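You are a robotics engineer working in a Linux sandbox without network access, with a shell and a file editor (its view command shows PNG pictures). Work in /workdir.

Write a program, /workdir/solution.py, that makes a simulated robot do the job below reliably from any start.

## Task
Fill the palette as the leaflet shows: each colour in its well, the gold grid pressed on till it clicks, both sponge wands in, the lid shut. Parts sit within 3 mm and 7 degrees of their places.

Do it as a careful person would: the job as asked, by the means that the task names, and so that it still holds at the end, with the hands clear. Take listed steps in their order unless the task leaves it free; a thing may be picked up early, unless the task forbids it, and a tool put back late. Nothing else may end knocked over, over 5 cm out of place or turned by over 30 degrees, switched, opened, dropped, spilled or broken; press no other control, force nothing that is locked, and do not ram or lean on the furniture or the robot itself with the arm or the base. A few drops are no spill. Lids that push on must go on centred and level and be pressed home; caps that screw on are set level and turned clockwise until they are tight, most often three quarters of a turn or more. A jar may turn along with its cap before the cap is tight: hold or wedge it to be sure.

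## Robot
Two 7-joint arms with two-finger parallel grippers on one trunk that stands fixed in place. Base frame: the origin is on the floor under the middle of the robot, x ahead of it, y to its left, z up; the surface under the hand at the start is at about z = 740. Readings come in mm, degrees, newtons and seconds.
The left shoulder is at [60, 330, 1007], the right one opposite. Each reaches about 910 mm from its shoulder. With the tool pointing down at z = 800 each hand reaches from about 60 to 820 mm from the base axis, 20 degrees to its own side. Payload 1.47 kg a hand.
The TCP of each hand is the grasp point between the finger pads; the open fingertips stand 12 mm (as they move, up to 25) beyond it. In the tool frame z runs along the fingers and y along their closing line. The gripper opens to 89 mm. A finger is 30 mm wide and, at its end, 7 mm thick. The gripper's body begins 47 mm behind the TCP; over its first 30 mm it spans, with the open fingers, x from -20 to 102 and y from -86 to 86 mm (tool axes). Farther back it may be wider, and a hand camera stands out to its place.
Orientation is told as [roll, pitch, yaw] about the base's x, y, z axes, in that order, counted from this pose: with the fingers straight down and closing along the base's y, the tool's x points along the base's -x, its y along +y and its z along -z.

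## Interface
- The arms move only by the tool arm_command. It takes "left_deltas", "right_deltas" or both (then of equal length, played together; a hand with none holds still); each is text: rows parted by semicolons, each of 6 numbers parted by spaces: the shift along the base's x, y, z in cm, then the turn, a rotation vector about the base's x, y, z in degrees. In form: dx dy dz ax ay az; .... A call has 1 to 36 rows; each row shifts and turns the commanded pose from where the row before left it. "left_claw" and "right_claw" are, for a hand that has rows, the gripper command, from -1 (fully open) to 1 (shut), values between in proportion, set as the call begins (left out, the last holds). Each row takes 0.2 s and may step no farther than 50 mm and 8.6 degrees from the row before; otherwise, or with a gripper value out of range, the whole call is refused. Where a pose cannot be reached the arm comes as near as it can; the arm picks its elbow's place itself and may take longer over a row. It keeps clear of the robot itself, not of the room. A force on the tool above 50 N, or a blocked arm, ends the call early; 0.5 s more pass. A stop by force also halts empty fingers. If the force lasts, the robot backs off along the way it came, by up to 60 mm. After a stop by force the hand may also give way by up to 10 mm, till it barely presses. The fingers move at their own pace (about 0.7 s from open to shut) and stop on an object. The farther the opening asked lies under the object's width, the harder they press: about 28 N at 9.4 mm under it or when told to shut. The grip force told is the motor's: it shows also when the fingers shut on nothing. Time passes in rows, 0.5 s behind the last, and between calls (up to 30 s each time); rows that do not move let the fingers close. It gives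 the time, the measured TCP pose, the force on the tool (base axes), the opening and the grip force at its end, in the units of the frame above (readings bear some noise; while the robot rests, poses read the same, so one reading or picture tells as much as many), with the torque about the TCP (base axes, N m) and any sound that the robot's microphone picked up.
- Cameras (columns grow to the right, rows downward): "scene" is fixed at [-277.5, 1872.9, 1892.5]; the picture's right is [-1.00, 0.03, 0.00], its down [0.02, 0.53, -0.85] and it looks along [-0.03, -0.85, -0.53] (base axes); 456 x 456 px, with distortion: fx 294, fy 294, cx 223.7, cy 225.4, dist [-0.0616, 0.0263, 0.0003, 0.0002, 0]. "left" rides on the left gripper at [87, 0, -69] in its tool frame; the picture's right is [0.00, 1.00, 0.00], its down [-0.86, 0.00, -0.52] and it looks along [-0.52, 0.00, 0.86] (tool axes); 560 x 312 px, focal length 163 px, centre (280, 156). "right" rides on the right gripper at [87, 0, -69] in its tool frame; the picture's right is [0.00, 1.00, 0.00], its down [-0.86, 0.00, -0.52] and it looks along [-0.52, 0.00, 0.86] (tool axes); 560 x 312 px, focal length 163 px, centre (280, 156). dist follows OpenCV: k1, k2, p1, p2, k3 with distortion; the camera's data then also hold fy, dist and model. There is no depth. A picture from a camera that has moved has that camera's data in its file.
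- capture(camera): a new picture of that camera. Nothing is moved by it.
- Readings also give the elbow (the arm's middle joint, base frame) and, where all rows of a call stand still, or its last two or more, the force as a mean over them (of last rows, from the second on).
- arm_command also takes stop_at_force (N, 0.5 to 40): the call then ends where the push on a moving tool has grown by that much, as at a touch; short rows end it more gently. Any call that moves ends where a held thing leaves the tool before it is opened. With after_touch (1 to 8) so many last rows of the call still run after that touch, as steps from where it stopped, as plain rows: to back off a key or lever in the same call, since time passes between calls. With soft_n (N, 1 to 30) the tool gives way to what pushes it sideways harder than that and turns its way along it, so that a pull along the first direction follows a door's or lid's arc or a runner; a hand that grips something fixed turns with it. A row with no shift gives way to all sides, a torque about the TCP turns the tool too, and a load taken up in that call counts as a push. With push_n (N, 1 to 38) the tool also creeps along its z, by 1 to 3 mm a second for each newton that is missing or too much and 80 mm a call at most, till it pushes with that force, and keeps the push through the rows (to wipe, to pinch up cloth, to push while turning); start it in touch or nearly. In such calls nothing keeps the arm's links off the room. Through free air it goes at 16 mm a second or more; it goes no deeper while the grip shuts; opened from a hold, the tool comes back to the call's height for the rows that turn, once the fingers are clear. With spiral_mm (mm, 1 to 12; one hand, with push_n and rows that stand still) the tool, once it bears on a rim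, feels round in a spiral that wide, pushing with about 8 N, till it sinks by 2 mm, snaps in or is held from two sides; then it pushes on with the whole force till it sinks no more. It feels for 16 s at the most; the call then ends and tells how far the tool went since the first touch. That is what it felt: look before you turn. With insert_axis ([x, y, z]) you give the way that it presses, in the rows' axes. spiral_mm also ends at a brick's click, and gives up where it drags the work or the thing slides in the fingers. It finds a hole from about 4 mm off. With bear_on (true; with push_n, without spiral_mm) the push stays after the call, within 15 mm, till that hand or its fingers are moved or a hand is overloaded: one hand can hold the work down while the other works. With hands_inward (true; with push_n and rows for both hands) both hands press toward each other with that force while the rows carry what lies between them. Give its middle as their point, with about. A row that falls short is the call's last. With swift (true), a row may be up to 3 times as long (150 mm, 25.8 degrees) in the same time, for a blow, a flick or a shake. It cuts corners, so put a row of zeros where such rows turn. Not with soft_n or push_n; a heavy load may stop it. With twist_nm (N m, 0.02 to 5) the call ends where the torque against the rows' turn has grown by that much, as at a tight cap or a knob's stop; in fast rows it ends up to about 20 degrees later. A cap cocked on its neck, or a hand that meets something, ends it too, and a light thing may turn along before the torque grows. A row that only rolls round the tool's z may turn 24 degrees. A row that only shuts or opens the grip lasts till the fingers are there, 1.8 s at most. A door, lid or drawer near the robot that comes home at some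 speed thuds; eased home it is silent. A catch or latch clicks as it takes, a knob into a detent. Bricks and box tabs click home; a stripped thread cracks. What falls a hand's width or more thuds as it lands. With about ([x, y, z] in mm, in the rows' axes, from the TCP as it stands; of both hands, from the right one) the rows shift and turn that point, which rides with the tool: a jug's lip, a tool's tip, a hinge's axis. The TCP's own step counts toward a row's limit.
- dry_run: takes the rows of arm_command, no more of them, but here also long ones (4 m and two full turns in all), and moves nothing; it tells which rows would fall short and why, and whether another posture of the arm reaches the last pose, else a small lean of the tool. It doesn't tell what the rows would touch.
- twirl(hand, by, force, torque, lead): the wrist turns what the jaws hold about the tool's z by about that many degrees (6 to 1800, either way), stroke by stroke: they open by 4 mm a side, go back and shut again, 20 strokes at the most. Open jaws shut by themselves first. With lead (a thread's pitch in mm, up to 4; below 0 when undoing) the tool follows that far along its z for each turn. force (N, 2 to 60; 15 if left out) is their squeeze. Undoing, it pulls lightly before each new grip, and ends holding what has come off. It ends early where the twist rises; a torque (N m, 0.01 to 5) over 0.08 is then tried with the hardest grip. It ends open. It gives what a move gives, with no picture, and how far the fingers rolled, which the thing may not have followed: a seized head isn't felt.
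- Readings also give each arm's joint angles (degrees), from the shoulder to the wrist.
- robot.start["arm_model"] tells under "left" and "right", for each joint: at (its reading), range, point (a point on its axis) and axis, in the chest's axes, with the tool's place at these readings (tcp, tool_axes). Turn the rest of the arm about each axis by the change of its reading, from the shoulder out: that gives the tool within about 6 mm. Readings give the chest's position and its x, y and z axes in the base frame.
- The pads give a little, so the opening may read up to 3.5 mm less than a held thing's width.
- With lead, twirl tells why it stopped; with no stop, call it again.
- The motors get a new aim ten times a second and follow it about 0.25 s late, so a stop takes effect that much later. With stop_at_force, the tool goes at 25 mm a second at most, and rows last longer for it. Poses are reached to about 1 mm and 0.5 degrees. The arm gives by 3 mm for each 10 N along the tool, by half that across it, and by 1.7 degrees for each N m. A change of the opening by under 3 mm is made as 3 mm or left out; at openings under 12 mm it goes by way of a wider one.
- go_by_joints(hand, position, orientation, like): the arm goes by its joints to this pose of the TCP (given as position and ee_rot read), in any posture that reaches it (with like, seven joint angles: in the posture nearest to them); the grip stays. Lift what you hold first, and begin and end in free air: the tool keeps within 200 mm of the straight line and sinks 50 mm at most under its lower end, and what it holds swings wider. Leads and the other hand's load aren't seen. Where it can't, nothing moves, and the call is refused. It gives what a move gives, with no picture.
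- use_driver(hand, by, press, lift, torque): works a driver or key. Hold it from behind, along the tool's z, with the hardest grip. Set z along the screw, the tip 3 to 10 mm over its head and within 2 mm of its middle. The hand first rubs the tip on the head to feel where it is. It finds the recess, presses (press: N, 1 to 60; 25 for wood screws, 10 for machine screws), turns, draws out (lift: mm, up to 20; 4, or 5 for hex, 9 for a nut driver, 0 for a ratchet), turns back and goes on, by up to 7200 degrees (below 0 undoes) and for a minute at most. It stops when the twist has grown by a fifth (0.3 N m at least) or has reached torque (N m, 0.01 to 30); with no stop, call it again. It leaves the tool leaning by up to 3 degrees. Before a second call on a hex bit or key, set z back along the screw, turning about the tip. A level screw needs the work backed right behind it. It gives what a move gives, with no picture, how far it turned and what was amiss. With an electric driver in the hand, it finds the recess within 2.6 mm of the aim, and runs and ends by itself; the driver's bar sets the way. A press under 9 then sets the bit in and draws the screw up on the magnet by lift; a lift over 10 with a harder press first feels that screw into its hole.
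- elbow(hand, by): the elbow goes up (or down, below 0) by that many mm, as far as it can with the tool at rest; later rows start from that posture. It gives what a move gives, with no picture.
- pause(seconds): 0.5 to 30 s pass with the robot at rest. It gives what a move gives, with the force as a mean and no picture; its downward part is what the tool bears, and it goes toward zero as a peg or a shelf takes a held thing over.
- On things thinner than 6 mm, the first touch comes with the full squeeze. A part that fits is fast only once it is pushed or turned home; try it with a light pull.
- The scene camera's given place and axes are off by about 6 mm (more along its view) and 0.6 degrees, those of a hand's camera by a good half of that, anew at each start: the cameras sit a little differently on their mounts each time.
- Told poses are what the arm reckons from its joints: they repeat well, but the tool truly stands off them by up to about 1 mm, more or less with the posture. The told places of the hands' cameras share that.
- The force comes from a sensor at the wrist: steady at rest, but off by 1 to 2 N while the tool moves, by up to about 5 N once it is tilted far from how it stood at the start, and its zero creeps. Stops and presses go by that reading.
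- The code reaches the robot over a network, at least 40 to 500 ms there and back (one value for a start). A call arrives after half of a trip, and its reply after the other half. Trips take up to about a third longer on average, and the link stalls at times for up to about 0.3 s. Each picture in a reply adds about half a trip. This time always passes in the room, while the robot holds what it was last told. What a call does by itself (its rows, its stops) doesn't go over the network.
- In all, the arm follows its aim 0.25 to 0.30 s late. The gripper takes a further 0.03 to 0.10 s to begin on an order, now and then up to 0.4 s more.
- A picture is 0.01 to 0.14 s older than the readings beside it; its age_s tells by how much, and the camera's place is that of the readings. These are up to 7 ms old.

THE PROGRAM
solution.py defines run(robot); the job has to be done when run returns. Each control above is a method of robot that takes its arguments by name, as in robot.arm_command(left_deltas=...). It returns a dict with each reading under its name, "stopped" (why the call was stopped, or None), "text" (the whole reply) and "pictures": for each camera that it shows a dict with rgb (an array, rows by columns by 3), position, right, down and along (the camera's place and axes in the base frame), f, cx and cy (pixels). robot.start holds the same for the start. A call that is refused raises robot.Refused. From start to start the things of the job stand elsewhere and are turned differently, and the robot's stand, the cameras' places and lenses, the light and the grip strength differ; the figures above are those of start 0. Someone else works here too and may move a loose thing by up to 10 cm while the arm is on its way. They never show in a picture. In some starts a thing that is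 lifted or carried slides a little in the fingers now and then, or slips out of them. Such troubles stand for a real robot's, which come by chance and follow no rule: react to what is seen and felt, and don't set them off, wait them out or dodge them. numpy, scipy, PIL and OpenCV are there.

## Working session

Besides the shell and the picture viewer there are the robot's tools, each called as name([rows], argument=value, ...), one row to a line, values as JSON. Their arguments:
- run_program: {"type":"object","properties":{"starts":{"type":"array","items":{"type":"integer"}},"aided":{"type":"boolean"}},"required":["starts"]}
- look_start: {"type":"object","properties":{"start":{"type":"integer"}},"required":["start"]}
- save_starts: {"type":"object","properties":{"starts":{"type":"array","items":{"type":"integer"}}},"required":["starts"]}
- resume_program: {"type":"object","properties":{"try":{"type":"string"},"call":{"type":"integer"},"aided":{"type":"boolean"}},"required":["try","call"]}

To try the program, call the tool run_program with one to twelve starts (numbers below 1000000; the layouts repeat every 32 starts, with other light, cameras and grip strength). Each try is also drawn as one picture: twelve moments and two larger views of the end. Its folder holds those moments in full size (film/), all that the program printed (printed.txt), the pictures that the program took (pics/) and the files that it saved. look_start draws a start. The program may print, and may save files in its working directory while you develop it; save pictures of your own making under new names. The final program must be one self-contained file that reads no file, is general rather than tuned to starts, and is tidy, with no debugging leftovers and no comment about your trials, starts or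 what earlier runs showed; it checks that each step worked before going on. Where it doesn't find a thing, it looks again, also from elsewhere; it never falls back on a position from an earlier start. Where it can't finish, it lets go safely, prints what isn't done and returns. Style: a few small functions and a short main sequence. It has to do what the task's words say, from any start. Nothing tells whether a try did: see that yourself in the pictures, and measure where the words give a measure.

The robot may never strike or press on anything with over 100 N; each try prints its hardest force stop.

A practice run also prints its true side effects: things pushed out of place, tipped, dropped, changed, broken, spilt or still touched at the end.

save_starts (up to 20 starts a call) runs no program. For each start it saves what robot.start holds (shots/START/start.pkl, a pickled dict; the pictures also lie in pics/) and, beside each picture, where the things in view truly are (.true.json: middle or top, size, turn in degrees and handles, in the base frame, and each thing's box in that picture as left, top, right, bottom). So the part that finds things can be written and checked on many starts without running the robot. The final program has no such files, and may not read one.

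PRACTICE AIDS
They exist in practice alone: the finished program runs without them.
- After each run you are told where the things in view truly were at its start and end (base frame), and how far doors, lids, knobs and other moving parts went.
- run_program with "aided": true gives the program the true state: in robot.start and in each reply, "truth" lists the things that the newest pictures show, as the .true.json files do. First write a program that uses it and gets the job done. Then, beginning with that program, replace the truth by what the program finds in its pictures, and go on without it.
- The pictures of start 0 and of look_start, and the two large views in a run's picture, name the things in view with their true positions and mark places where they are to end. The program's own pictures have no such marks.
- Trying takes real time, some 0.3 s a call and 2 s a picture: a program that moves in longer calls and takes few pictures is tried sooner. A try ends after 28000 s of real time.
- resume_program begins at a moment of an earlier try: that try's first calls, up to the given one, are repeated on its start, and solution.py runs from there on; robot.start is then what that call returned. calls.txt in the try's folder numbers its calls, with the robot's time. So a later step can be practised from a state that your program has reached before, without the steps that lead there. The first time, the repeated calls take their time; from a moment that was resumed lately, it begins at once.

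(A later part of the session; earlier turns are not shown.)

run_program(starts=[2111,2200,2201,2202,2203,2204,2205,2206,2207,2208,2209,2210])

```text
start 2111: the program ran to its end; ended at 663 s after 369 calls; force stops 0; side effects: none; picture: runs/051_start2111/film.png
truly, at the start (base frame, mm): cream colour pan middle [455.0, 242.0, 744.0], turned -53.0 degrees; yellow colour pan middle [637.0, -193.0, 744.0], turned -42.0 degrees; orange colour pan middle [472.0, -214.0, 744.0], turned -135.0 degrees; pink colour pan middle [684.0, 90.0, 744.0], turned -128.0 degrees; red colour pan middle [582.0, -194.0, 744.0], turned -101.0 degrees; brown colour pan middle [531.0, 117.0, 744.0], turned 50.0 degrees; green colour pan middle [563.0, -333.0, 744.0], turned -111.0 degrees; blue colour pan middle [544.0, 177.0, 744.0], turned 98.0 degrees; purple colour pan middle [587.0, 109.0, 744.0], turned 153.0 degrees; sponge wand middle [647.0, -307.0, 755.0], turned 153.0 degrees; sponge wand middle [686.0, -327.0, 755.0], turned 153.0 degrees; gold grid middle [715.0, 205.0, 744.0], turned 91.0 degrees; balm stick middle [446.0, 300.0, 771.0], turned -84.0 degrees; applicator rest middle [666.0, -317.0, 748.0], turned -117.0 degrees; cream jar middle [511.0, 300.0, 760.0], turned -84.0 degrees; serum bottle middle [576.0, 300.0, 778.0], turned -84.0 degrees
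truly, at the end (base frame, mm): cream colour pan middle [674.0, -32.0, 752.0], turned -90.0 degrees; yellow colour pan middle [674.0, -70.0, 752.0], turned 0.0 degrees; orange colour pan middle [675.0, -108.0, 752.0], turned -90.0 degrees; pink colour pan middle [637.0, -32.0, 752.0], turned 180.0 degrees; red colour pan middle [637.0, -70.0, 752.0], turned 0.0 degrees; brown colour pan middle [637.0, -108.0, 752.0], turned 90.0 degrees; green colour pan middle [599.0, -32.0, 752.0], turned -91.0 degrees; blue colour pan middle [599.0, -70.0, 752.0], turned 91.0 degrees; purple colour pan middle [598.0, -108.0, 752.0], turned 90.0 degrees; sponge wand middle [551.0, -71.0, 754.0], turned 0.0 degrees; sponge wand middle [566.0, -71.0, 754.0], turned -180.0 degrees; gold grid middle [637.0, -70.0, 756.0], turned 90.0 degrees; palette lid middle [619.0, -70.0, 762.0], turned to -0.0 degrees (shut 0.0, open 112.0); palette case middle [623.0, -70.0, 754.0], turned -90.0 degrees; leaflet middle [868.0, -117.0, 873.0], turned -92.0 degrees; applicator rest middle [666.0, -318.0, 748.0], turned -116.0 degrees
truly, parts that move: palette lid turns from 0 (shut) to 112 (open) degrees: 112 at the start, -0 to 112 on the way, -0 at the end
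the left hand was stopped in row 8 (left hand): the held thing left the tool

start 2200: the program ran to its end; ended at 705 s after 402 calls; force stops 0; side effects: none; picture: runs/051_start2200/film.png
truly, at the start (base frame, mm): cream colour pan middle [687.0, 16.0, 744.0], turned -27.0 degrees; yellow colour pan middle [406.0, 98.0, 744.0], turned 91.0 degrees; orange colour pan middle [664.0, -157.0, 744.0], turned -150.0 degrees; pink colour pan middle [370.0, -89.0, 744.0], turned 104.0 degrees; red colour pan middle [401.0, 33.0, 744.0], turned 162.0 degrees; brown colour pan middle [394.0, 155.0, 744.0], turned -117.0 degrees; green colour pan middle [562.0, -267.0, 744.0], turned 175.0 degrees; blue colour pan middle [679.0, 131.0, 744.0], turned -120.0 degrees; purple colour pan middle [440.0, 239.0, 744.0], turned 42.0 degrees; sponge wand middle [450.0, -272.0, 755.0], turned 141.0 degrees; sponge wand middle [484.0, -300.0, 755.0], turned 141.0 degrees; gold grid middle [563.0, 159.0, 744.0], turned 6.0 degrees; palette lid middle [631.0, -70.0, 839.0], turned to 112.0 degrees (shut 0.0, open 112.0); palette case middle [522.0, -70.0, 754.0], turned -90.0 degrees; serum bottle middle [476.0, 300.0, 778.0], turned -84.0 degrees; applicator rest middle [467.0, -285.0, 748.0], turned -129.0 degrees
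truly, at the end (base frame, mm): cream colour pan middle [575.0, -31.0, 752.0], turned 90.0 degrees; yellow colour pan middle [575.0, -69.0, 752.0], turned -180.0 degrees; orange colour pan middle [575.0, -107.0, 752.0], turned -90.0 degrees; pink colour pan middle [537.0, -31.0, 752.0], turned 90.0 degrees; red colour pan middle [537.0, -69.0, 752.0], turned -180.0 degrees; brown colour pan middle [537.0, -107.0, 752.0], turned -90.0 degrees; green colour pan middle [499.0, -32.0, 752.0], turned -180.0 degrees; blue colour pan middle [499.0, -69.0, 752.0], turned 180.0 degrees; purple colour pan middle [499.0, -107.0, 752.0], turned 0.0 degrees; sponge wand middle [466.0, -70.0, 754.0], turned 180.0 degrees; sponge wand middle [451.0, -70.0, 754.0], turned 0.0 degrees; gold grid middle [537.0, -69.0, 756.0], turned 0.0 degrees; palette lid middle [519.0, -69.0, 762.0], turned to -0.0 degrees (shut 0.0, open 112.0); palette case middle [523.0, -69.0, 754.0], turned -90.0 degrees; balm stick middle [346.0, 300.0, 771.0], turned -84.0 degrees; applicator rest middle [468.0, -286.0, 748.0], turned -128.0 degrees
truly, parts that move: palette lid turns from 0 (shut) to 112 (open) degrees: 112 at the start, -0 to 112 on the way, -0 at the end
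the right hand was stopped in row 13 (right hand): the held thing left the tool

start 2201: the program ran to its end; ended at 612 s after 339 calls; force stops 0; side effects: none; picture: runs/051_start2201/film.png
truly, at the start (base frame, mm): cream colour pan middle [743.0, -179.0, 744.0], turned 171.0 degrees; yellow colour pan middle [399.0, -260.0, 744.0], turned 113.0 degrees; orange colour pan middle [537.0, -232.0, 744.0], turned 97.0 degrees; pink colour pan middle [419.0, -200.0, 744.0], turned -152.0 degrees; red colour pan middle [746.0, -320.0, 744.0], turned -154.0 degrees; brown colour pan middle [432.0, -23.0, 744.0], turned 168.0 degrees; green colour pan middle [543.0, -412.0, 744.0], turned 50.0 degrees; blue colour pan middle [489.0, 157.0, 744.0], turned -85.0 degrees; purple colour pan middle [415.0, -126.0, 744.0], turned -132.0 degrees; sponge wand middle [617.0, -311.0, 755.0], turned 176.0 degrees; sponge wand middle [661.0, -314.0, 755.0], turned 176.0 degrees; gold grid middle [652.0, 118.0, 744.0], turned 108.0 degrees; palette lid middle [681.0, -120.0, 839.0], turned to 112.0 degrees (shut 0.0, open 112.0); palette case middle [572.0, -120.0, 754.0], turned -90.0 degrees; balm stick middle [396.0, 250.0, 771.0], turned -84.0 degrees; cream jar middle [461.0, 250.0, 760.0], turned -84.0 degrees
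truly, at the end (base frame, mm): cream colour pan middle [625.0, -82.0, 752.0], turned 179.0 degrees; yellow colour pan middle [625.0, -120.0, 752.0], turned 180.0 degrees; orange colour pan middle [625.0, -158.0, 752.0], turned 180.0 degrees; pink colour pan middle [587.0, -82.0, 752.0], turned -90.0 degrees; red colour pan middle [586.0, -119.0, 752.0], turned -90.0 degrees; brown colour pan middle [586.0, -158.0, 752.0], turned 180.0 degrees; green colour pan middle [548.0, -82.0, 752.0], turned 90.0 degrees; blue colour pan middle [548.0, -120.0, 752.0], turned 179.0 degrees; purple colour pan middle [548.0, -158.0, 752.0], turned 179.0 degrees; sponge wand middle [501.0, -120.0, 754.0], turned -180.0 degrees; sponge wand middle [516.0, -120.0, 754.0], turned 180.0 degrees; gold grid middle [587.0, -120.0, 756.0], turned 90.0 degrees; palette lid middle [569.0, -120.0, 762.0], turned to -0.0 degrees (shut 0.0, open 112.0); palette case middle [573.0, -120.0, 754.0], turned -90.0 degrees; applicator rest middle [639.0, -312.0, 748.0], turned -94.0 degrees; leaflet middle [911.0, -131.0, 873.0], turned -93.0 degrees
truly, parts that move: palette lid turns from 0 (shut) to 112 (open) degrees: 112 at the start, -0 to 112 on the way, -0 at the end

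start 2202: the program ran to its end; ended at 551 s after 340 calls; force stops 0; side effects: none; picture: runs/051_start2202/film.png
truly, at the start (base frame, mm): cream colour pan middle [513.0, 60.0, 744.0], turned 161.0 degrees; yellow colour pan middle [439.0, -12.0, 744.0], turned -127.0 degrees; orange colour pan middle [485.0, -270.0, 744.0], turned 178.0 degrees; pink colour pan middle [493.0, -46.0, 744.0], turned -173.0 degrees; red colour pan middle [793.0, -88.0, 744.0], turned 142.0 degrees; brown colour pan middle [657.0, 63.0, 744.0], turned 175.0 degrees; green colour pan middle [469.0, 218.0, 744.0], turned -81.0 degrees; blue colour pan middle [446.0, 47.0, 744.0], turned 154.0 degrees; purple colour pan middle [431.0, 111.0, 744.0], turned 159.0 degrees; sponge wand middle [732.0, -294.0, 755.0], turned -168.0 degrees; sponge wand middle [775.0, -285.0, 755.0], turned -168.0 degrees; gold grid middle [657.0, 173.0, 744.0], turned 6.0 degrees; serum bottle middle [576.0, 300.0, 778.0], turned -84.0 degrees; soap carton middle [646.0, 300.0, 765.0], turned -84.0 degrees; cream jar middle [511.0, 300.0, 760.0], turned -84.0 degrees; toner bottle middle [721.0, 300.0, 785.0], turned -84.0 degrees
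truly, at the end (base frame, mm): cream colour pan middle [675.0, -31.0, 752.0], turned -179.0 degrees; yellow colour pan middle [674.0, -69.0, 752.0], turned -90.0 degrees; orange colour pan middle [675.0, -107.0, 752.0], turned -180.0 degrees; pink colour pan middle [637.0, -32.0, 752.0], turned -180.0 degrees; red colour pan middle [636.0, -70.0, 752.0], turned -90.0 degrees; brown colour pan middle [636.0, -108.0, 752.0], turned -179.0 degrees; green colour pan middle [599.0, -32.0, 752.0], turned -180.0 degrees; blue colour pan middle [599.0, -70.0, 752.0], turned 90.0 degrees; purple colour pan middle [598.0, -108.0, 752.0], turned 90.0 degrees; sponge wand middle [551.0, -70.0, 754.0], turned 0.0 degrees; sponge wand middle [566.0, -69.0, 754.0], turned -180.0 degrees; gold grid middle [637.0, -69.0, 756.0], turned 0.0 degrees; palette lid middle [619.0, -69.0, 762.0], turned to -0.0 degrees (shut 0.0, open 112.0); palette case middle [623.0, -69.0, 754.0], turned -90.0 degrees; applicator rest middle [753.0, -290.0, 748.0], turned -78.0 degrees; balm stick middle [446.0, 300.0, 771.0], turned -84.0 degrees
truly, parts that move: palette lid turns from 0 (shut) to 112 (open) degrees: 112 at the start, -0 to 112 on the way, -0 at the end

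start 2203: the program ran to its end; ended at 532 s after 337 calls; force stops 0; side effects: none; picture: runs/051_start2203/film.png
truly, at the start (base frame, mm): cream colour pan middle [335.0, -50.0, 744.0], turned 29.0 degrees; yellow colour pan middle [517.0, 79.0, 744.0], turned -53.0 degrees; orange colour pan middle [334.0, -152.0, 744.0], turned -117.0 degrees; pink colour pan middle [326.0, 166.0, 744.0], turned 154.0 degrees; red colour pan middle [334.0, -311.0, 744.0], turned -24.0 degrees; brown colour pan middle [630.0, 55.0, 744.0], turned 69.0 degrees; green colour pan middle [693.0, -378.0, 744.0], turned 168.0 degrees; blue colour pan middle [673.0, -17.0, 744.0], turned 51.0 degrees; purple colour pan middle [406.0, 112.0, 744.0], turned -171.0 degrees; sponge wand middle [596.0, -223.0, 755.0], turned -172.0 degrees; sponge wand middle [639.0, -217.0, 755.0], turned -172.0 degrees; gold grid middle [614.0, 187.0, 744.0], turned -103.0 degrees; palette lid middle [631.0, -70.0, 839.0], turned to 112.0 degrees (shut 0.0, open 112.0); serum bottle middle [476.0, 300.0, 778.0], turned -84.0 degrees; cream jar middle [411.0, 300.0, 760.0], turned -84.0 degrees; balm stick middle [346.0, 300.0, 771.0], turned -84.0 degrees
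truly, at the end (base frame, mm): cream colour pan middle [574.0, -31.0, 752.0], turned 90.0 degrees; yellow colour pan middle [574.0, -69.0, 752.0], turned 0.0 degrees; orange colour pan middle [574.0, -108.0, 752.0], turned -90.0 degrees; pink colour pan middle [537.0, -31.0, 752.0], turned 180.0 degrees; red colour pan middle [536.0, -69.0, 752.0], turned 0.0 degrees; brown colour pan middle [536.0, -107.0, 752.0], turned -180.0 degrees; green colour pan middle [498.0, -31.0, 752.0], turned -90.0 degrees; blue colour pan middle [498.0, -69.0, 752.0], turned 179.0 degrees; purple colour pan middle [499.0, -108.0, 752.0], turned 180.0 degrees; sponge wand middle [451.0, -71.0, 754.0], turned -180.0 degrees; sponge wand middle [466.0, -70.0, 754.0], turned -180.0 degrees; gold grid middle [537.0, -69.0, 756.0], turned -90.0 degrees; palette lid middle [519.0, -69.0, 762.0], turned to -0.0 degrees (shut 0.0, open 112.0); palette case middle [523.0, -69.0, 754.0], turned -90.0 degrees; applicator rest middle [618.0, -220.0, 748.0], turned -82.0 degrees; balm stick middle [346.0, 300.0, 771.0], turned -84.0 degrees
truly, parts that move: palette lid turns from 0 (shut) to 112 (open) degrees: 112 at the start, -0 to 112 on the way, -0 at the end

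start 2204: the program ran to its end; ended at 528 s after 319 calls; force stops 0; side effects: none; picture: runs/051_start2204/film.png
truly, at the start (base frame, mm): cream colour pan middle [433.0, -23.0, 744.0], turned 8.0 degrees; yellow colour pan middle [728.0, -450.0, 744.0], turned -16.0 degrees; orange colour pan middle [521.0, -277.0, 744.0], turned -124.0 degrees; pink colour pan middle [570.0, 76.0, 744.0], turned -97.0 degrees; red colour pan middle [493.0, -1.0, 744.0], turned -19.0 degrees; brown colour pan middle [564.0, 192.0, 744.0], turned -74.0 degrees; green colour pan middle [635.0, -240.0, 744.0], turned -9.0 degrees; blue colour pan middle [696.0, 178.0, 744.0], turned -78.0 degrees; purple colour pan middle [461.0, -309.0, 744.0], turned 87.0 degrees; sponge wand middle [666.0, -334.0, 755.0], turned 169.0 degrees; sponge wand middle [709.0, -342.0, 755.0], turned 169.0 degrees; gold grid middle [689.0, 64.0, 744.0], turned -99.0 degrees; balm stick middle [446.0, 250.0, 771.0], turned -84.0 degrees; cream jar middle [511.0, 250.0, 760.0], turned -84.0 degrees; serum bottle middle [576.0, 250.0, 778.0], turned -84.0 degrees; palette case middle [622.0, -120.0, 754.0], turned -90.0 degrees
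truly, at the end (base frame, mm): cream colour pan middle [675.0, -81.0, 752.0], turned 0.0 degrees; yellow colour pan middle [674.0, -120.0, 752.0], turned 90.0 degrees; orange colour pan middle [674.0, -158.0, 752.0], turned -90.0 degrees; pink colour pan middle [637.0, -81.0, 752.0], turned -90.0 degrees; red colour pan middle [637.0, -119.0, 752.0], turned 0.0 degrees; brown colour pan middle [637.0, -158.0, 752.0], turned -90.0 degrees; green colour pan middle [598.0, -81.0, 752.0], turned 90.0 degrees; blue colour pan middle [598.0, -119.0, 752.0], turned -180.0 degrees; purple colour pan middle [599.0, -158.0, 752.0], turned -180.0 degrees; sponge wand middle [551.0, -120.0, 754.0], turned 180.0 degrees; sponge wand middle [566.0, -120.0, 754.0], turned 180.0 degrees; gold grid middle [637.0, -119.0, 756.0], turned -90.0 degrees; palette lid middle [619.0, -119.0, 762.0], turned to -0.0 degrees (shut 0.0, open 112.0); palette case middle [623.0, -119.0, 754.0], turned -90.0 degrees; applicator rest middle [687.0, -336.0, 748.0], turned -100.0 degrees; leaflet middle [953.0, -169.0, 873.0], turned -94.0 degrees
truly, parts that move: palette lid turns from 0 (shut) to 112 (open) degrees: 112 at the start, -0 to 112 on the way, -0 at the end

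start 2205: the program ran to its end; ended at 637 s after 370 calls; force stops 0; side effects: none; picture: runs/051_start2205/film.png
truly, at the start (base frame, mm): cream colour pan middle [429.0, -95.0, 744.0], turned 50.0 degrees; yellow colour pan middle [699.0, -189.0, 744.0], turned -117.0 degrees; orange colour pan middle [542.0, -295.0, 744.0], turned -110.0 degrees; pink colour pan middle [389.0, -22.0, 744.0], turned -11.0 degrees; red colour pan middle [456.0, -178.0, 744.0], turned -140.0 degrees; brown colour pan middle [725.0, -100.0, 744.0], turned -153.0 degrees; green colour pan middle [782.0, 34.0, 744.0], turned -117.0 degrees; blue colour pan middle [423.0, 35.0, 744.0], turned 50.0 degrees; purple colour pan middle [431.0, 125.0, 744.0], turned -20.0 degrees; sponge wand middle [625.0, -298.0, 755.0], turned 156.0 degrees; sponge wand middle [665.0, -316.0, 755.0], turned 156.0 degrees; gold grid middle [644.0, 156.0, 744.0], turned -76.0 degrees; balm stick middle [396.0, 300.0, 771.0], turned -84.0 degrees; serum bottle middle [526.0, 300.0, 778.0], turned -84.0 degrees; cream jar middle [461.0, 300.0, 760.0], turned -84.0 degrees; palette lid middle [681.0, -70.0, 839.0], turned to 112.0 degrees (shut 0.0, open 112.0)
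truly, at the end (base frame, mm): cream colour pan middle [625.0, -31.0, 752.0], turned 90.0 degrees; yellow colour pan middle [625.0, -69.0, 752.0], turned -90.0 degrees; orange colour pan middle [625.0, -107.0, 752.0], turned -90.0 degrees; pink colour pan middle [586.0, -31.0, 752.0], turned 0.0 degrees; red colour pan middle [587.0, -69.0, 752.0], turned 0.0 degrees; brown colour pan middle [587.0, -107.0, 752.0], turned -90.0 degrees; green colour pan middle [549.0, -31.0, 752.0], turned -90.0 degrees; blue colour pan middle [549.0, -69.0, 752.0], turned 90.0 degrees; purple colour pan middle [549.0, -107.0, 752.0], turned 0.0 degrees; sponge wand middle [501.0, -71.0, 754.0], turned 0.0 degrees; sponge wand middle [516.0, -70.0, 754.0], turned -180.0 degrees; gold grid middle [587.0, -69.0, 756.0], turned -90.0 degrees; palette lid middle [569.0, -69.0, 762.0], turned to -0.0 degrees (shut 0.0, open 112.0); palette case middle [573.0, -69.0, 754.0], turned -90.0 degrees; balm stick middle [396.0, 300.0, 771.0], turned -84.0 degrees; applicator rest middle [645.0, -307.0, 748.0], turned -115.0 degrees
truly, parts that move: palette lid turns from 0 (shut) to 112 (open) degrees: 112 at the start, -0 to 112 on the way, -0 at the end
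the pink pan is not where it was

start 2206: the program ran to its end; ended at 622 s after 350 calls; force stops 0; side effects: none; picture: runs/051_start2206/film.png
truly, at the start (base frame, mm): cream colour pan middle [494.0, 126.0, 744.0], turned 78.0 degrees; yellow colour pan middle [462.0, -209.0, 744.0], turned -114.0 degrees; orange colour pan middle [718.0, -205.0, 744.0], turned 106.0 degrees; pink colour pan middle [490.0, 76.0, 744.0], turned -85.0 degrees; red colour pan middle [491.0, -311.0, 744.0], turned 131.0 degrees; brown colour pan middle [381.0, 78.0, 744.0], turned -3.0 degrees; green colour pan middle [582.0, -349.0, 744.0], turned 20.0 degrees; blue colour pan middle [660.0, -92.0, 744.0], turned 178.0 degrees; purple colour pan middle [447.0, 219.0, 744.0], turned 42.0 degrees; sponge wand middle [597.0, -258.0, 755.0], turned 171.0 degrees; sponge wand middle [640.0, -265.0, 755.0], turned 171.0 degrees; gold grid middle [668.0, 150.0, 744.0], turned -15.0 degrees; serum bottle middle [476.0, 300.0, 778.0], turned -84.0 degrees; applicator rest middle [618.0, -261.0, 748.0], turned -99.0 degrees; cream jar middle [411.0, 300.0, 760.0], turned -84.0 degrees; balm stick middle [346.0, 300.0, 771.0], turned -84.0 degrees
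truly, at the end (base frame, mm): cream colour pan middle [574.0, -31.0, 752.0], turned 90.0 degrees; yellow colour pan middle [575.0, -69.0, 752.0], turned -90.0 degrees; orange colour pan middle [575.0, -107.0, 752.0], turned -180.0 degrees; pink colour pan middle [536.0, -31.0, 752.0], turned -90.0 degrees; red colour pan middle [537.0, -69.0, 752.0], turned 180.0 degrees; brown colour pan middle [537.0, -107.0, 752.0], turned -1.0 degrees; green colour pan middle [498.0, -31.0, 752.0], turned 90.0 degrees; blue colour pan middle [498.0, -69.0, 752.0], turned -180.0 degrees; purple colour pan middle [499.0, -107.0, 752.0], turned -90.0 degrees; sponge wand middle [451.0, -70.0, 754.0], turned 180.0 degrees; sponge wand middle [467.0, -69.0, 754.0], turned -180.0 degrees; gold grid middle [537.0, -69.0, 756.0], turned 0.0 degrees; palette lid middle [519.0, -69.0, 762.0], turned to -0.0 degrees (shut 0.0, open 112.0); palette case middle [523.0, -69.0, 754.0], turned -90.0 degrees; applicator rest middle [618.0, -261.0, 748.0], turned -99.0 degrees; balm stick middle [346.0, 300.0, 771.0], turned -84.0 degrees
truly, parts that move: palette lid turns from 0 (shut) to 112 (open) degrees: 112 at the start, -0 to 112 on the way, -0 at the end
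the cream pan is not where it was

start 2207: the program ran to its end; ended at 624 s after 334 calls; force stops 0; side effects: none; picture: runs/051_start2207/film.png
truly, at the start (base frame, mm): cream colour pan middle [455.0, 242.0, 744.0], turned -53.0 degrees; yellow colour pan middle [637.0, -193.0, 744.0], turned -42.0 degrees; orange colour pan middle [472.0, -214.0, 744.0], turned -135.0 degrees; pink colour pan middle [684.0, 90.0, 744.0], turned -128.0 degrees; red colour pan middle [582.0, -194.0, 744.0], turned -101.0 degrees; brown colour pan middle [532.0, 117.0, 744.0], turned 50.0 degrees; green colour pan middle [563.0, -333.0, 744.0], turned -111.0 degrees; blue colour pan middle [544.0, 177.0, 744.0], turned 98.0 degrees; purple colour pan middle [587.0, 109.0, 744.0], turned 153.0 degrees; sponge wand middle [647.0, -307.0, 755.0], turned 153.0 degrees; sponge wand middle [686.0, -327.0, 755.0], turned 153.0 degrees; gold grid middle [715.0, 204.0, 744.0], turned 91.0 degrees; balm stick middle [446.0, 300.0, 771.0], turned -84.0 degrees; cream jar middle [511.0, 300.0, 760.0], turned -84.0 degrees; serum bottle middle [576.0, 300.0, 778.0], turned -84.0 degrees; soap carton middle [646.0, 300.0, 765.0], turned -84.0 degrees
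truly, at the end (base frame, mm): cream colour pan middle [675.0, -32.0, 752.0], turned -90.0 degrees; yellow colour pan middle [675.0, -70.0, 752.0], turned 0.0 degrees; orange colour pan middle [675.0, -108.0, 752.0], turned -90.0 degrees; pink colour pan middle [637.0, -32.0, 752.0], turned -180.0 degrees; red colour pan middle [636.0, -71.0, 752.0], turned 0.0 degrees; brown colour pan middle [637.0, -108.0, 752.0], turned 90.0 degrees; green colour pan middle [599.0, -32.0, 752.0], turned -89.0 degrees; blue colour pan middle [598.0, -70.0, 752.0], turned 90.0 degrees; purple colour pan middle [599.0, -109.0, 752.0], turned -180.0 degrees; sponge wand middle [551.0, -72.0, 754.0], turned -180.0 degrees; sponge wand middle [566.0, -71.0, 754.0], turned -180.0 degrees; gold grid middle [637.0, -70.0, 756.0], turned 90.0 degrees; palette lid middle [619.0, -70.0, 762.0], turned to -0.0 degrees (shut 0.0, open 112.0); palette case middle [623.0, -70.0, 754.0], turned -90.0 degrees; leaflet middle [868.0, -117.0, 873.0], turned -92.0 degrees; applicator rest middle [667.0, -318.0, 748.0], turned -117.0 degrees
truly, parts that move: palette lid turns from 0 (shut) to 112 (open) degrees: 112 at the start, -0 to 112 on the way, -0 at the end

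start 2208: the program ran to its end; ended at 413 s after 190 calls; force stops 0; side effects: none; picture: runs/051_start2208/film.png
truly, at the start (base frame, mm): cream colour pan middle [543.0, -204.0, 744.0], turned 132.0 degrees; yellow colour pan middle [450.0, -238.0, 744.0], turned -135.0 degrees; orange colour pan middle [578.0, -284.0, 744.0], turned 174.0 degrees; pink colour pan middle [484.0, -108.0, 744.0], turned -43.0 degrees; red colour pan middle [608.0, -225.0, 744.0], turned -74.0 degrees; brown colour pan middle [707.0, 44.0, 744.0], turned 72.0 degrees; green colour pan middle [475.0, 20.0, 744.0], turned 121.0 degrees; blue colour pan middle [461.0, 182.0, 744.0], turned 26.0 degrees; purple colour pan middle [778.0, -110.0, 744.0], turned -31.0 degrees; sponge wand middle [677.0, -263.0, 755.0], turned 164.0 degrees; sponge wand middle [719.0, -276.0, 755.0], turned 164.0 degrees; gold grid middle [657.0, 172.0, 744.0], turned 132.0 degrees; balm stick middle [446.0, 300.0, 771.0], turned -84.0 degrees; cream jar middle [511.0, 300.0, 760.0], turned -84.0 degrees; serum bottle middle [576.0, 300.0, 778.0], turned -84.0 degrees; applicator rest middle [698.0, -269.0, 748.0], turned -106.0 degrees
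truly, at the end (base frame, mm): cream colour pan middle [450.0, 140.0, 744.0], turned -21.0 degrees; yellow colour pan middle [450.0, -238.0, 744.0], turned -135.0 degrees; orange colour pan middle [578.0, -284.0, 744.0], turned 174.0 degrees; pink colour pan middle [484.0, -108.0, 744.0], turned -43.0 degrees; red colour pan middle [608.0, -225.0, 744.0], turned -74.0 degrees; brown colour pan middle [707.0, 44.0, 744.0], turned 72.0 degrees; green colour pan middle [475.0, 20.0, 744.0], turned 121.0 degrees; blue colour pan middle [461.0, 183.0, 744.0], turned 27.0 degrees; purple colour pan middle [490.0, -45.0, 744.0], turned -90.0 degrees; sponge wand middle [677.0, -263.0, 755.0], turned 164.0 degrees; sponge wand middle [719.0, -276.0, 755.0], turned 164.0 degrees; gold grid middle [657.0, 172.0, 744.0], turned 132.0 degrees; balm stick middle [446.0, 300.0, 771.0], turned -84.0 degrees; cream jar middle [511.0, 300.0, 760.0], turned -84.0 degrees; serum bottle middle [576.0, 300.0, 778.0], turned -84.0 degrees; soap carton middle [646.0, 300.0, 765.0], turned -84.0 degrees
truly, parts that move: palette lid turns from 0 (shut) to 112 (open) degrees: 112 at the start, 81.5 to 112 on the way, 110.9 at the end
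the cream pan has moved in the fingers
the right hand was stopped in row 10 (right hand): the held thing left the tool
no free spot for the cream pan
no free spot for the cream pan
no free spot for the cream pan
no free spot for the cream pan
no free spot for the cream pan
no free spot for the cream pan
the right hand fell short of a pose
the right hand fell short of a pose
the right hand fell short of a pose
no free spot for the cream pan
the right hand fell short of a pose
no free spot for the cream pan
the right hand fell short of a pose
no free spot for the cream pan
no free spot for the cream pan
no free spot for the cream pan
no free spot for the cream pan
no free spot for the cream pan
no free spot for the cream pan
no free spot for the cream pan
Not done, as a step failed again and again: the cream pan is not in, the yellow pan is not in, the orange pan is not in, the pink pan is not in, the red pan is not in, the brown pan is not in, the green pan is not in, the blue pan is not in, the purple pan is not in, the gold grid is not in, the inner wand is not in, the outer wand is not in, the lid is not shut.
the right hand fell short of a pose
the right hand fell short of a pose
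the right hand fell short of a pose

start 2209: the program ran to its end; ended at 496 s after 306 calls; force stops 0; side effects: none; picture: runs/051_start2209/film.png
truly, at the start (base frame, mm): cream colour pan middle [493.0, 14.0, 744.0], turned -87.0 degrees; yellow colour pan middle [645.0, -290.0, 744.0], turned 35.0 degrees; orange colour pan middle [628.0, -402.0, 744.0], turned -3.0 degrees; pink colour pan middle [409.0, 33.0, 744.0], turned -93.0 degrees; red colour pan middle [384.0, -47.0, 744.0], turned 28.0 degrees; brown colour pan middle [440.0, 133.0, 744.0], turned -131.0 degrees; green colour pan middle [392.0, -366.0, 744.0], turned -16.0 degrees; blue colour pan middle [543.0, 153.0, 744.0], turned 144.0 degrees; purple colour pan middle [416.0, -171.0, 744.0], turned 66.0 degrees; sponge wand middle [494.0, -336.0, 755.0], turned -149.0 degrees; sponge wand middle [531.0, -314.0, 755.0], turned -149.0 degrees; gold grid middle [687.0, 107.0, 744.0], turned 90.0 degrees; applicator rest middle [512.0, -325.0, 748.0], turned -59.0 degrees; balm stick middle [396.0, 250.0, 771.0], turned -84.0 degrees; cream jar middle [461.0, 250.0, 760.0], turned -84.0 degrees; serum bottle middle [526.0, 250.0, 778.0], turned -84.0 degrees
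truly, at the end (base frame, mm): cream colour pan middle [625.0, -82.0, 752.0], turned -91.0 degrees; yellow colour pan middle [625.0, -120.0, 752.0], turned 90.0 degrees; orange colour pan middle [625.0, -158.0, 752.0], turned 90.0 degrees; pink colour pan middle [587.0, -82.0, 752.0], turned -90.0 degrees; red colour pan middle [587.0, -121.0, 752.0], turned 90.0 degrees; brown colour pan middle [587.0, -158.0, 752.0], turned -90.0 degrees; green colour pan middle [548.0, -82.0, 752.0], turned 0.0 degrees; blue colour pan middle [549.0, -120.0, 752.0], turned 90.0 degrees; purple colour pan middle [549.0, -158.0, 752.0], turned 90.0 degrees; sponge wand middle [501.0, -121.0, 754.0], turned 180.0 degrees; sponge wand middle [516.0, -120.0, 754.0], turned 180.0 degrees; gold grid middle [587.0, -120.0, 756.0], turned 90.0 degrees; palette lid middle [569.0, -120.0, 762.0], turned to -0.0 degrees (shut 0.0, open 112.0); palette case middle [573.0, -120.0, 754.0], turned -90.0 degrees; applicator rest middle [512.0, -325.0, 748.0], turned -59.0 degrees; leaflet middle [880.0, -199.0, 873.0], turned -89.0 degrees
truly, parts that move: palette lid turns from 0 (shut) to 112 (open) degrees: 112 at the start, -0 to 112 on the way, -0 at the end
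the gold grid is not where it was

start 2210: the program ran to its end; ended at 511 s after 320 calls; force stops 0; side effects: none; picture: runs/051_start2210/film.png
truly, at the start (base frame, mm): cream colour pan middle [441.0, -109.0, 744.0], turned 0.0 degrees; yellow colour pan middle [544.0, -263.0, 744.0], turned 105.0 degrees; orange colour pan middle [535.0, -196.0, 744.0], turned -105.0 degrees; pink colour pan middle [571.0, 74.0, 744.0], turned 47.0 degrees; red colour pan middle [543.0, -361.0, 744.0], turned -39.0 degrees; brown colour pan middle [442.0, 84.0, 744.0], turned 43.0 degrees; green colour pan middle [609.0, -367.0, 744.0], turned -25.0 degrees; blue colour pan middle [465.0, -221.0, 744.0], turned -178.0 degrees; purple colour pan middle [733.0, -181.0, 744.0], turned -96.0 degrees; sponge wand middle [652.0, -278.0, 755.0], turned -176.0 degrees; sponge wand middle [696.0, -275.0, 755.0], turned -176.0 degrees; gold grid middle [716.0, 192.0, 744.0], turned 7.0 degrees; balm stick middle [446.0, 300.0, 771.0], turned -84.0 degrees; cream jar middle [511.0, 300.0, 760.0], turned -84.0 degrees; serum bottle middle [576.0, 300.0, 778.0], turned -84.0 degrees; palette case middle [622.0, -70.0, 754.0], turned -90.0 degrees
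truly, at the end (base frame, mm): cream colour pan middle [675.0, -31.0, 752.0], turned 0.0 degrees; yellow colour pan middle [674.0, -69.0, 752.0], turned 180.0 degrees; orange colour pan middle [675.0, -108.0, 752.0], turned -90.0 degrees; pink colour pan middle [636.0, -31.0, 752.0], turned 90.0 degrees; red colour pan middle [637.0, -69.0, 752.0], turned 0.0 degrees; brown colour pan middle [636.0, -108.0, 752.0], turned 90.0 degrees; green colour pan middle [598.0, -31.0, 752.0], turned 1.0 degrees; blue colour pan middle [598.0, -69.0, 752.0], turned 180.0 degrees; purple colour pan middle [599.0, -107.0, 752.0], turned 0.0 degrees; sponge wand middle [551.0, -70.0, 754.0], turned 180.0 degrees; sponge wand middle [566.0, -70.0, 754.0], turned 180.0 degrees; gold grid middle [637.0, -69.0, 756.0], turned 0.0 degrees; palette lid middle [619.0, -69.0, 762.0], turned to -0.0 degrees (shut 0.0, open 112.0); palette case middle [623.0, -69.0, 754.0], turned -90.0 degrees; applicator rest middle [673.0, -276.0, 748.0], turned -86.0 degrees; leaflet middle [948.0, -46.0, 873.0], turned -88.0 degrees
truly, parts that move: palette lid turns from 0 (shut) to 112 (open) degrees: 112 at the start, -0 to 112 on the way, -0 at the end
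the right hand was stopped in row 5 (right hand): the arm was blocked (forearm on something outside)
the right hand was stopped in row 3 (right hand): the arm was blocked (forearm on something outside)
```

```bash
cd /workdir && cp candidate_v8.py solution.py; head -c 900 runs/051_start2210/calls.txt; echo; wc -l runs/051_start2210/calls.txt; grep -n -i "block" runs/051_start2210/calls.txt | cut -c1-400; echo; sed -n '60,125p' runs/051_start2208/calls.txt | cut -c1-170
```

```text
1 1.7 s go_by_joints
2 8.4 s arm_command
3 10.0 s arm_command
4 12.6 s arm_command
5 15.1 s arm_command
6 16.2 s arm_command
7 19.6 s arm_command
8 19.7 s capture
9 23.0 s arm_command
10 23.1 s capture
11 27.5 s arm_command
12 29.7 s arm_command
13 36.6 s arm_command
14 36.7 s capture
15 39.8 s arm_command
16 39.9 s capture
17 43.0 s arm_command
18 43.1 s capture
19 46.2 s arm_command
20 46.3 s capture
21 48.5 s arm_command
22 48.6 s capture
23 50.5 s arm_command
24 50.6 s capture
25 60.9 s arm_command
26 61.0 s capture
27 62.8 s arm_command
28 66.4 s arm_command
29 67.2 s arm_command
30 68.2 s arm_command
31 69.2 s arm_command
32 70.9 s arm_command
33 72.3 s arm_command
34 74.9 s arm_command
35 76.1 s arm_command
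36 76.3 s capture
37 77.3 s arm_command
38 78.5 s arm_command
39 79.5 s arm_command
40 82.7 s arm_command
41 83.5 s arm_command
42 84.9 s arm_command
43 86.3 s arm_command
44 8
320 runs/051_start2210/calls.txt

60 136.8 s arm_command
61 138.2 s arm_command
62 139.6 s arm_command
63 142.2 s arm_command
64 143.4 s arm_command
65 143.5 s capture
66 144.8 s arm_command
67 146.1 s arm_command
68 148.7 s arm_command
69 149.9 s arm_command
70 151.3 s arm_command
71 152.6 s arm_command
72 158.8 s arm_command
73 158.9 s capture
74 162.3 s arm_command
75 162.4 s capture
76 165.7 s arm_command
77 165.8 s capture
78 169.2 s arm_command
79 169.3 s capture
80 176.7 s go_by_joints
81 179.7 s arm_command
82 183.1 s arm_command
83 183.2 s capture
84 188.4 s arm_command
85 188.5 s capture
86 191.6 s arm_command
87 191.7 s capture
88 195.1 s arm_command
89 195.2 s capture
90 198.8 s arm_command
91 199.9 s go_by_joints
92 205.6 s arm_command
93 205.7 s capture
94 208.8 s arm_command
95 208.9 s capture
96 210.7 s go_by_joints
97 213.8 s arm_command
98 213.9 s capture
99 217.0 s arm_command
100 217.1 s capture
101 219.2 s arm_command
102 219.4 s capture
103 221.1 s arm_command
104 221.2 s capture
105 254.0 s arm_command
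106 255.4 s arm_command
107 257.1 s arm_command
108 262.1 s arm_command
109 262.9 s arm_command
110 264.0 s arm_command
111 265.0 s arm_command
112 266.9 s arm_command
113 268.9 s arm_command
114 274.1 s arm_command
115 275.3 s arm_command
116 280.4 s arm_command
117 281.4 s arm_command
118 286.5 s arm_command
119 287.7 s arm_command
120 292.7 s arm_command
121 293.9 s arm_command
122 298.8 s arm_command
123 300.1 s arm_command
124 305.3 s arm_command
125 306.1 s arm_command
```

View /workdir/runs/051_start2208/film.png

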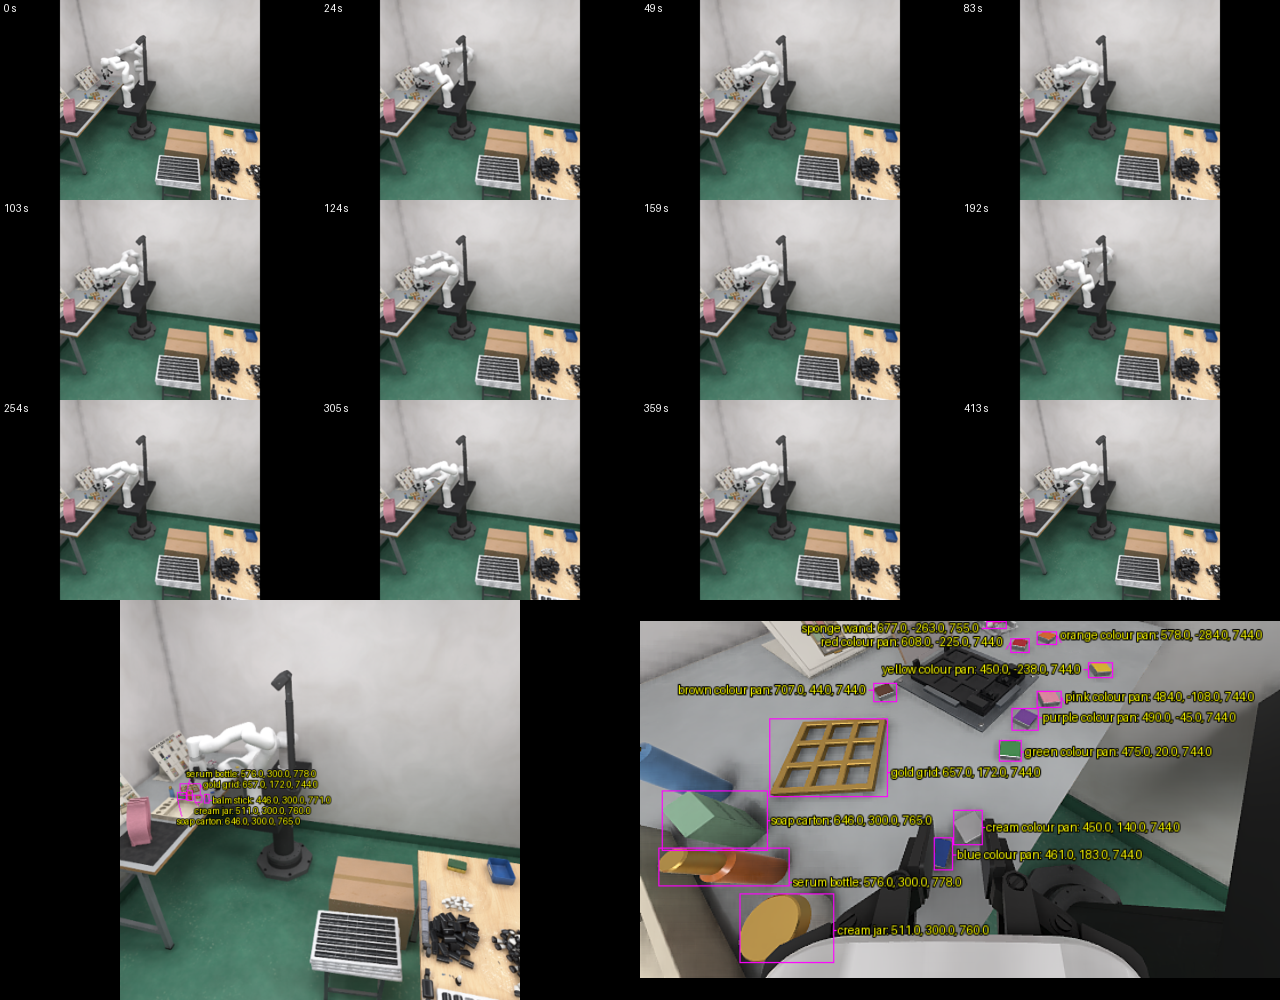

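```bash
cd /workdir && cat tools/devsol.py; cp tools/devsol.py solution.py
```

```text
import sys,time; sys.path[:0]=['/workdir','/workdir/tools']
import core, numpy as np
from rec import Rec
import spy
def run(robot):
    robot=Rec(robot); spy.install(core,robot)
    core.run(robot)
```

run_program(starts=[2208,2210], aided=true)

```text
start 2208: the program ran to its end; ended at 741 s after 430 calls; force stops 0; side effects: none; picture: runs/052_start2208/film.png
truly, at the start (base frame, mm): cream colour pan middle [543.0, -204.0, 744.0], turned 132.0 degrees; yellow colour pan middle [450.0, -238.0, 744.0], turned -135.0 degrees; orange colour pan middle [578.0, -284.0, 744.0], turned 174.0 degrees; pink colour pan middle [484.0, -108.0, 744.0], turned -43.0 degrees; red colour pan middle [608.0, -225.0, 744.0], turned -74.0 degrees; brown colour pan middle [707.0, 44.0, 744.0], turned 72.0 degrees; green colour pan middle [475.0, 20.0, 744.0], turned 121.0 degrees; blue colour pan middle [461.0, 182.0, 744.0], turned 26.0 degrees; purple colour pan middle [778.0, -110.0, 744.0], turned -31.0 degrees; sponge wand middle [677.0, -263.0, 755.0], turned 164.0 degrees; sponge wand middle [719.0, -276.0, 755.0], turned 164.0 degrees; gold grid middle [657.0, 172.0, 744.0], turned 132.0 degrees; balm stick middle [446.0, 300.0, 771.0], turned -84.0 degrees; cream jar middle [511.0, 300.0, 760.0], turned -84.0 degrees; serum bottle middle [576.0, 300.0, 778.0], turned -84.0 degrees; applicator rest middle [698.0, -269.0, 748.0], turned -106.0 degrees
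truly, at the end (base frame, mm): cream colour pan middle [675.0, -31.0, 752.0], turned -180.0 degrees; yellow colour pan middle [674.0, -69.0, 752.0], turned -90.0 degrees; orange colour pan middle [675.0, -108.0, 752.0], turned 90.0 degrees; pink colour pan middle [637.0, -31.0, 752.0], turned 0.0 degrees; red colour pan middle [636.0, -70.0, 752.0], turned 0.0 degrees; brown colour pan middle [636.0, -107.0, 752.0], turned 180.0 degrees; green colour pan middle [598.0, -31.0, 752.0], turned -180.0 degrees; blue colour pan middle [599.0, -69.0, 752.0], turned 0.0 degrees; purple colour pan middle [599.0, -108.0, 752.0], turned -90.0 degrees; sponge wand middle [551.0, -69.0, 754.0], turned 180.0 degrees; sponge wand middle [566.0, -70.0, 754.0], turned -180.0 degrees; gold grid middle [637.0, -69.0, 756.0], turned 90.0 degrees; palette lid middle [619.0, -69.0, 762.0], turned to -0.0 degrees (shut 0.0, open 112.0); palette case middle [623.0, -69.0, 754.0], turned -90.0 degrees; applicator rest middle [698.0, -269.0, 748.0], turned -106.0 degrees; leaflet middle [939.0, -109.0, 873.0], turned -90.0 degrees
truly, parts that move: palette lid turns from 0 (shut) to 112 (open) degrees: 112 at the start, -0 to 112 on the way, -0 at the end
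[105] the right hand was stopped in row 13 (right hand): the held thing left the tool
[131] the orange pan is not where it was
[316] the left hand was stopped in row 11 (left hand): the held thing left the tool

start 2210: the program ran to its end; ended at 556 s after 343 calls; force stops 0; side effects: pressed on wallx- with the arm or base; picture: runs/052_start2210/film.png
truly, at the start (base frame, mm): cream colour pan middle [441.0, -109.0, 744.0], turned 0.0 degrees; yellow colour pan middle [544.0, -263.0, 744.0], turned 105.0 degrees; orange colour pan middle [535.0, -196.0, 744.0], turned -105.0 degrees; pink colour pan middle [571.0, 74.0, 744.0], turned 47.0 degrees; red colour pan middle [543.0, -361.0, 744.0], turned -39.0 degrees; brown colour pan middle [442.0, 84.0, 744.0], turned 43.0 degrees; green colour pan middle [609.0, -367.0, 744.0], turned -25.0 degrees; blue colour pan middle [465.0, -221.0, 744.0], turned -178.0 degrees; purple colour pan middle [733.0, -181.0, 744.0], turned -96.0 degrees; sponge wand middle [652.0, -278.0, 755.0], turned -176.0 degrees; sponge wand middle [696.0, -275.0, 755.0], turned -176.0 degrees; gold grid middle [716.0, 192.0, 744.0], turned 7.0 degrees; balm stick middle [446.0, 300.0, 771.0], turned -84.0 degrees; cream jar middle [511.0, 300.0, 760.0], turned -84.0 degrees; serum bottle middle [576.0, 300.0, 778.0], turned -84.0 degrees; palette case middle [622.0, -70.0, 754.0], turned -90.0 degrees
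truly, at the end (base frame, mm): cream colour pan middle [674.0, -32.0, 752.0], turned 0.0 degrees; yellow colour pan middle [674.0, -69.0, 752.0], turned -180.0 degrees; orange colour pan middle [674.0, -107.0, 752.0], turned -90.0 degrees; pink colour pan middle [636.0, -31.0, 752.0], turned 90.0 degrees; red colour pan middle [636.0, -69.0, 752.0], turned 0.0 degrees; brown colour pan middle [637.0, -107.0, 752.0], turned 89.0 degrees; green colour pan middle [599.0, -31.0, 752.0], turned 0.0 degrees; blue colour pan middle [599.0, -69.0, 752.0], turned 180.0 degrees; purple colour pan middle [599.0, -107.0, 752.0], turned 0.0 degrees; sponge wand middle [551.0, -70.0, 754.0], turned 179.0 degrees; sponge wand middle [566.0, -69.0, 754.0], turned -180.0 degrees; gold grid middle [637.0, -69.0, 756.0], turned 0.0 degrees; palette lid middle [619.0, -69.0, 762.0], turned to -0.0 degrees (shut 0.0, open 112.0); palette case middle [623.0, -69.0, 754.0], turned -90.0 degrees; applicator rest middle [672.0, -277.0, 748.0], turned -87.0 degrees; leaflet middle [948.0, -46.0, 873.0], turned -88.0 degrees
truly, parts that move: palette lid turns from 0 (shut) to 112 (open) degrees: 112 at the start, -0 to 112 on the way, -0 at the end
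[4] the right hand was stopped in row 4 (right hand): the arm was blocked (forearm on something outside)
[5] the right hand was stopped in row 3 (right hand): the arm was blocked (forearm on something outside)
[27] the cream pan is not where it was
[243] the fingers missed the gold grid
```

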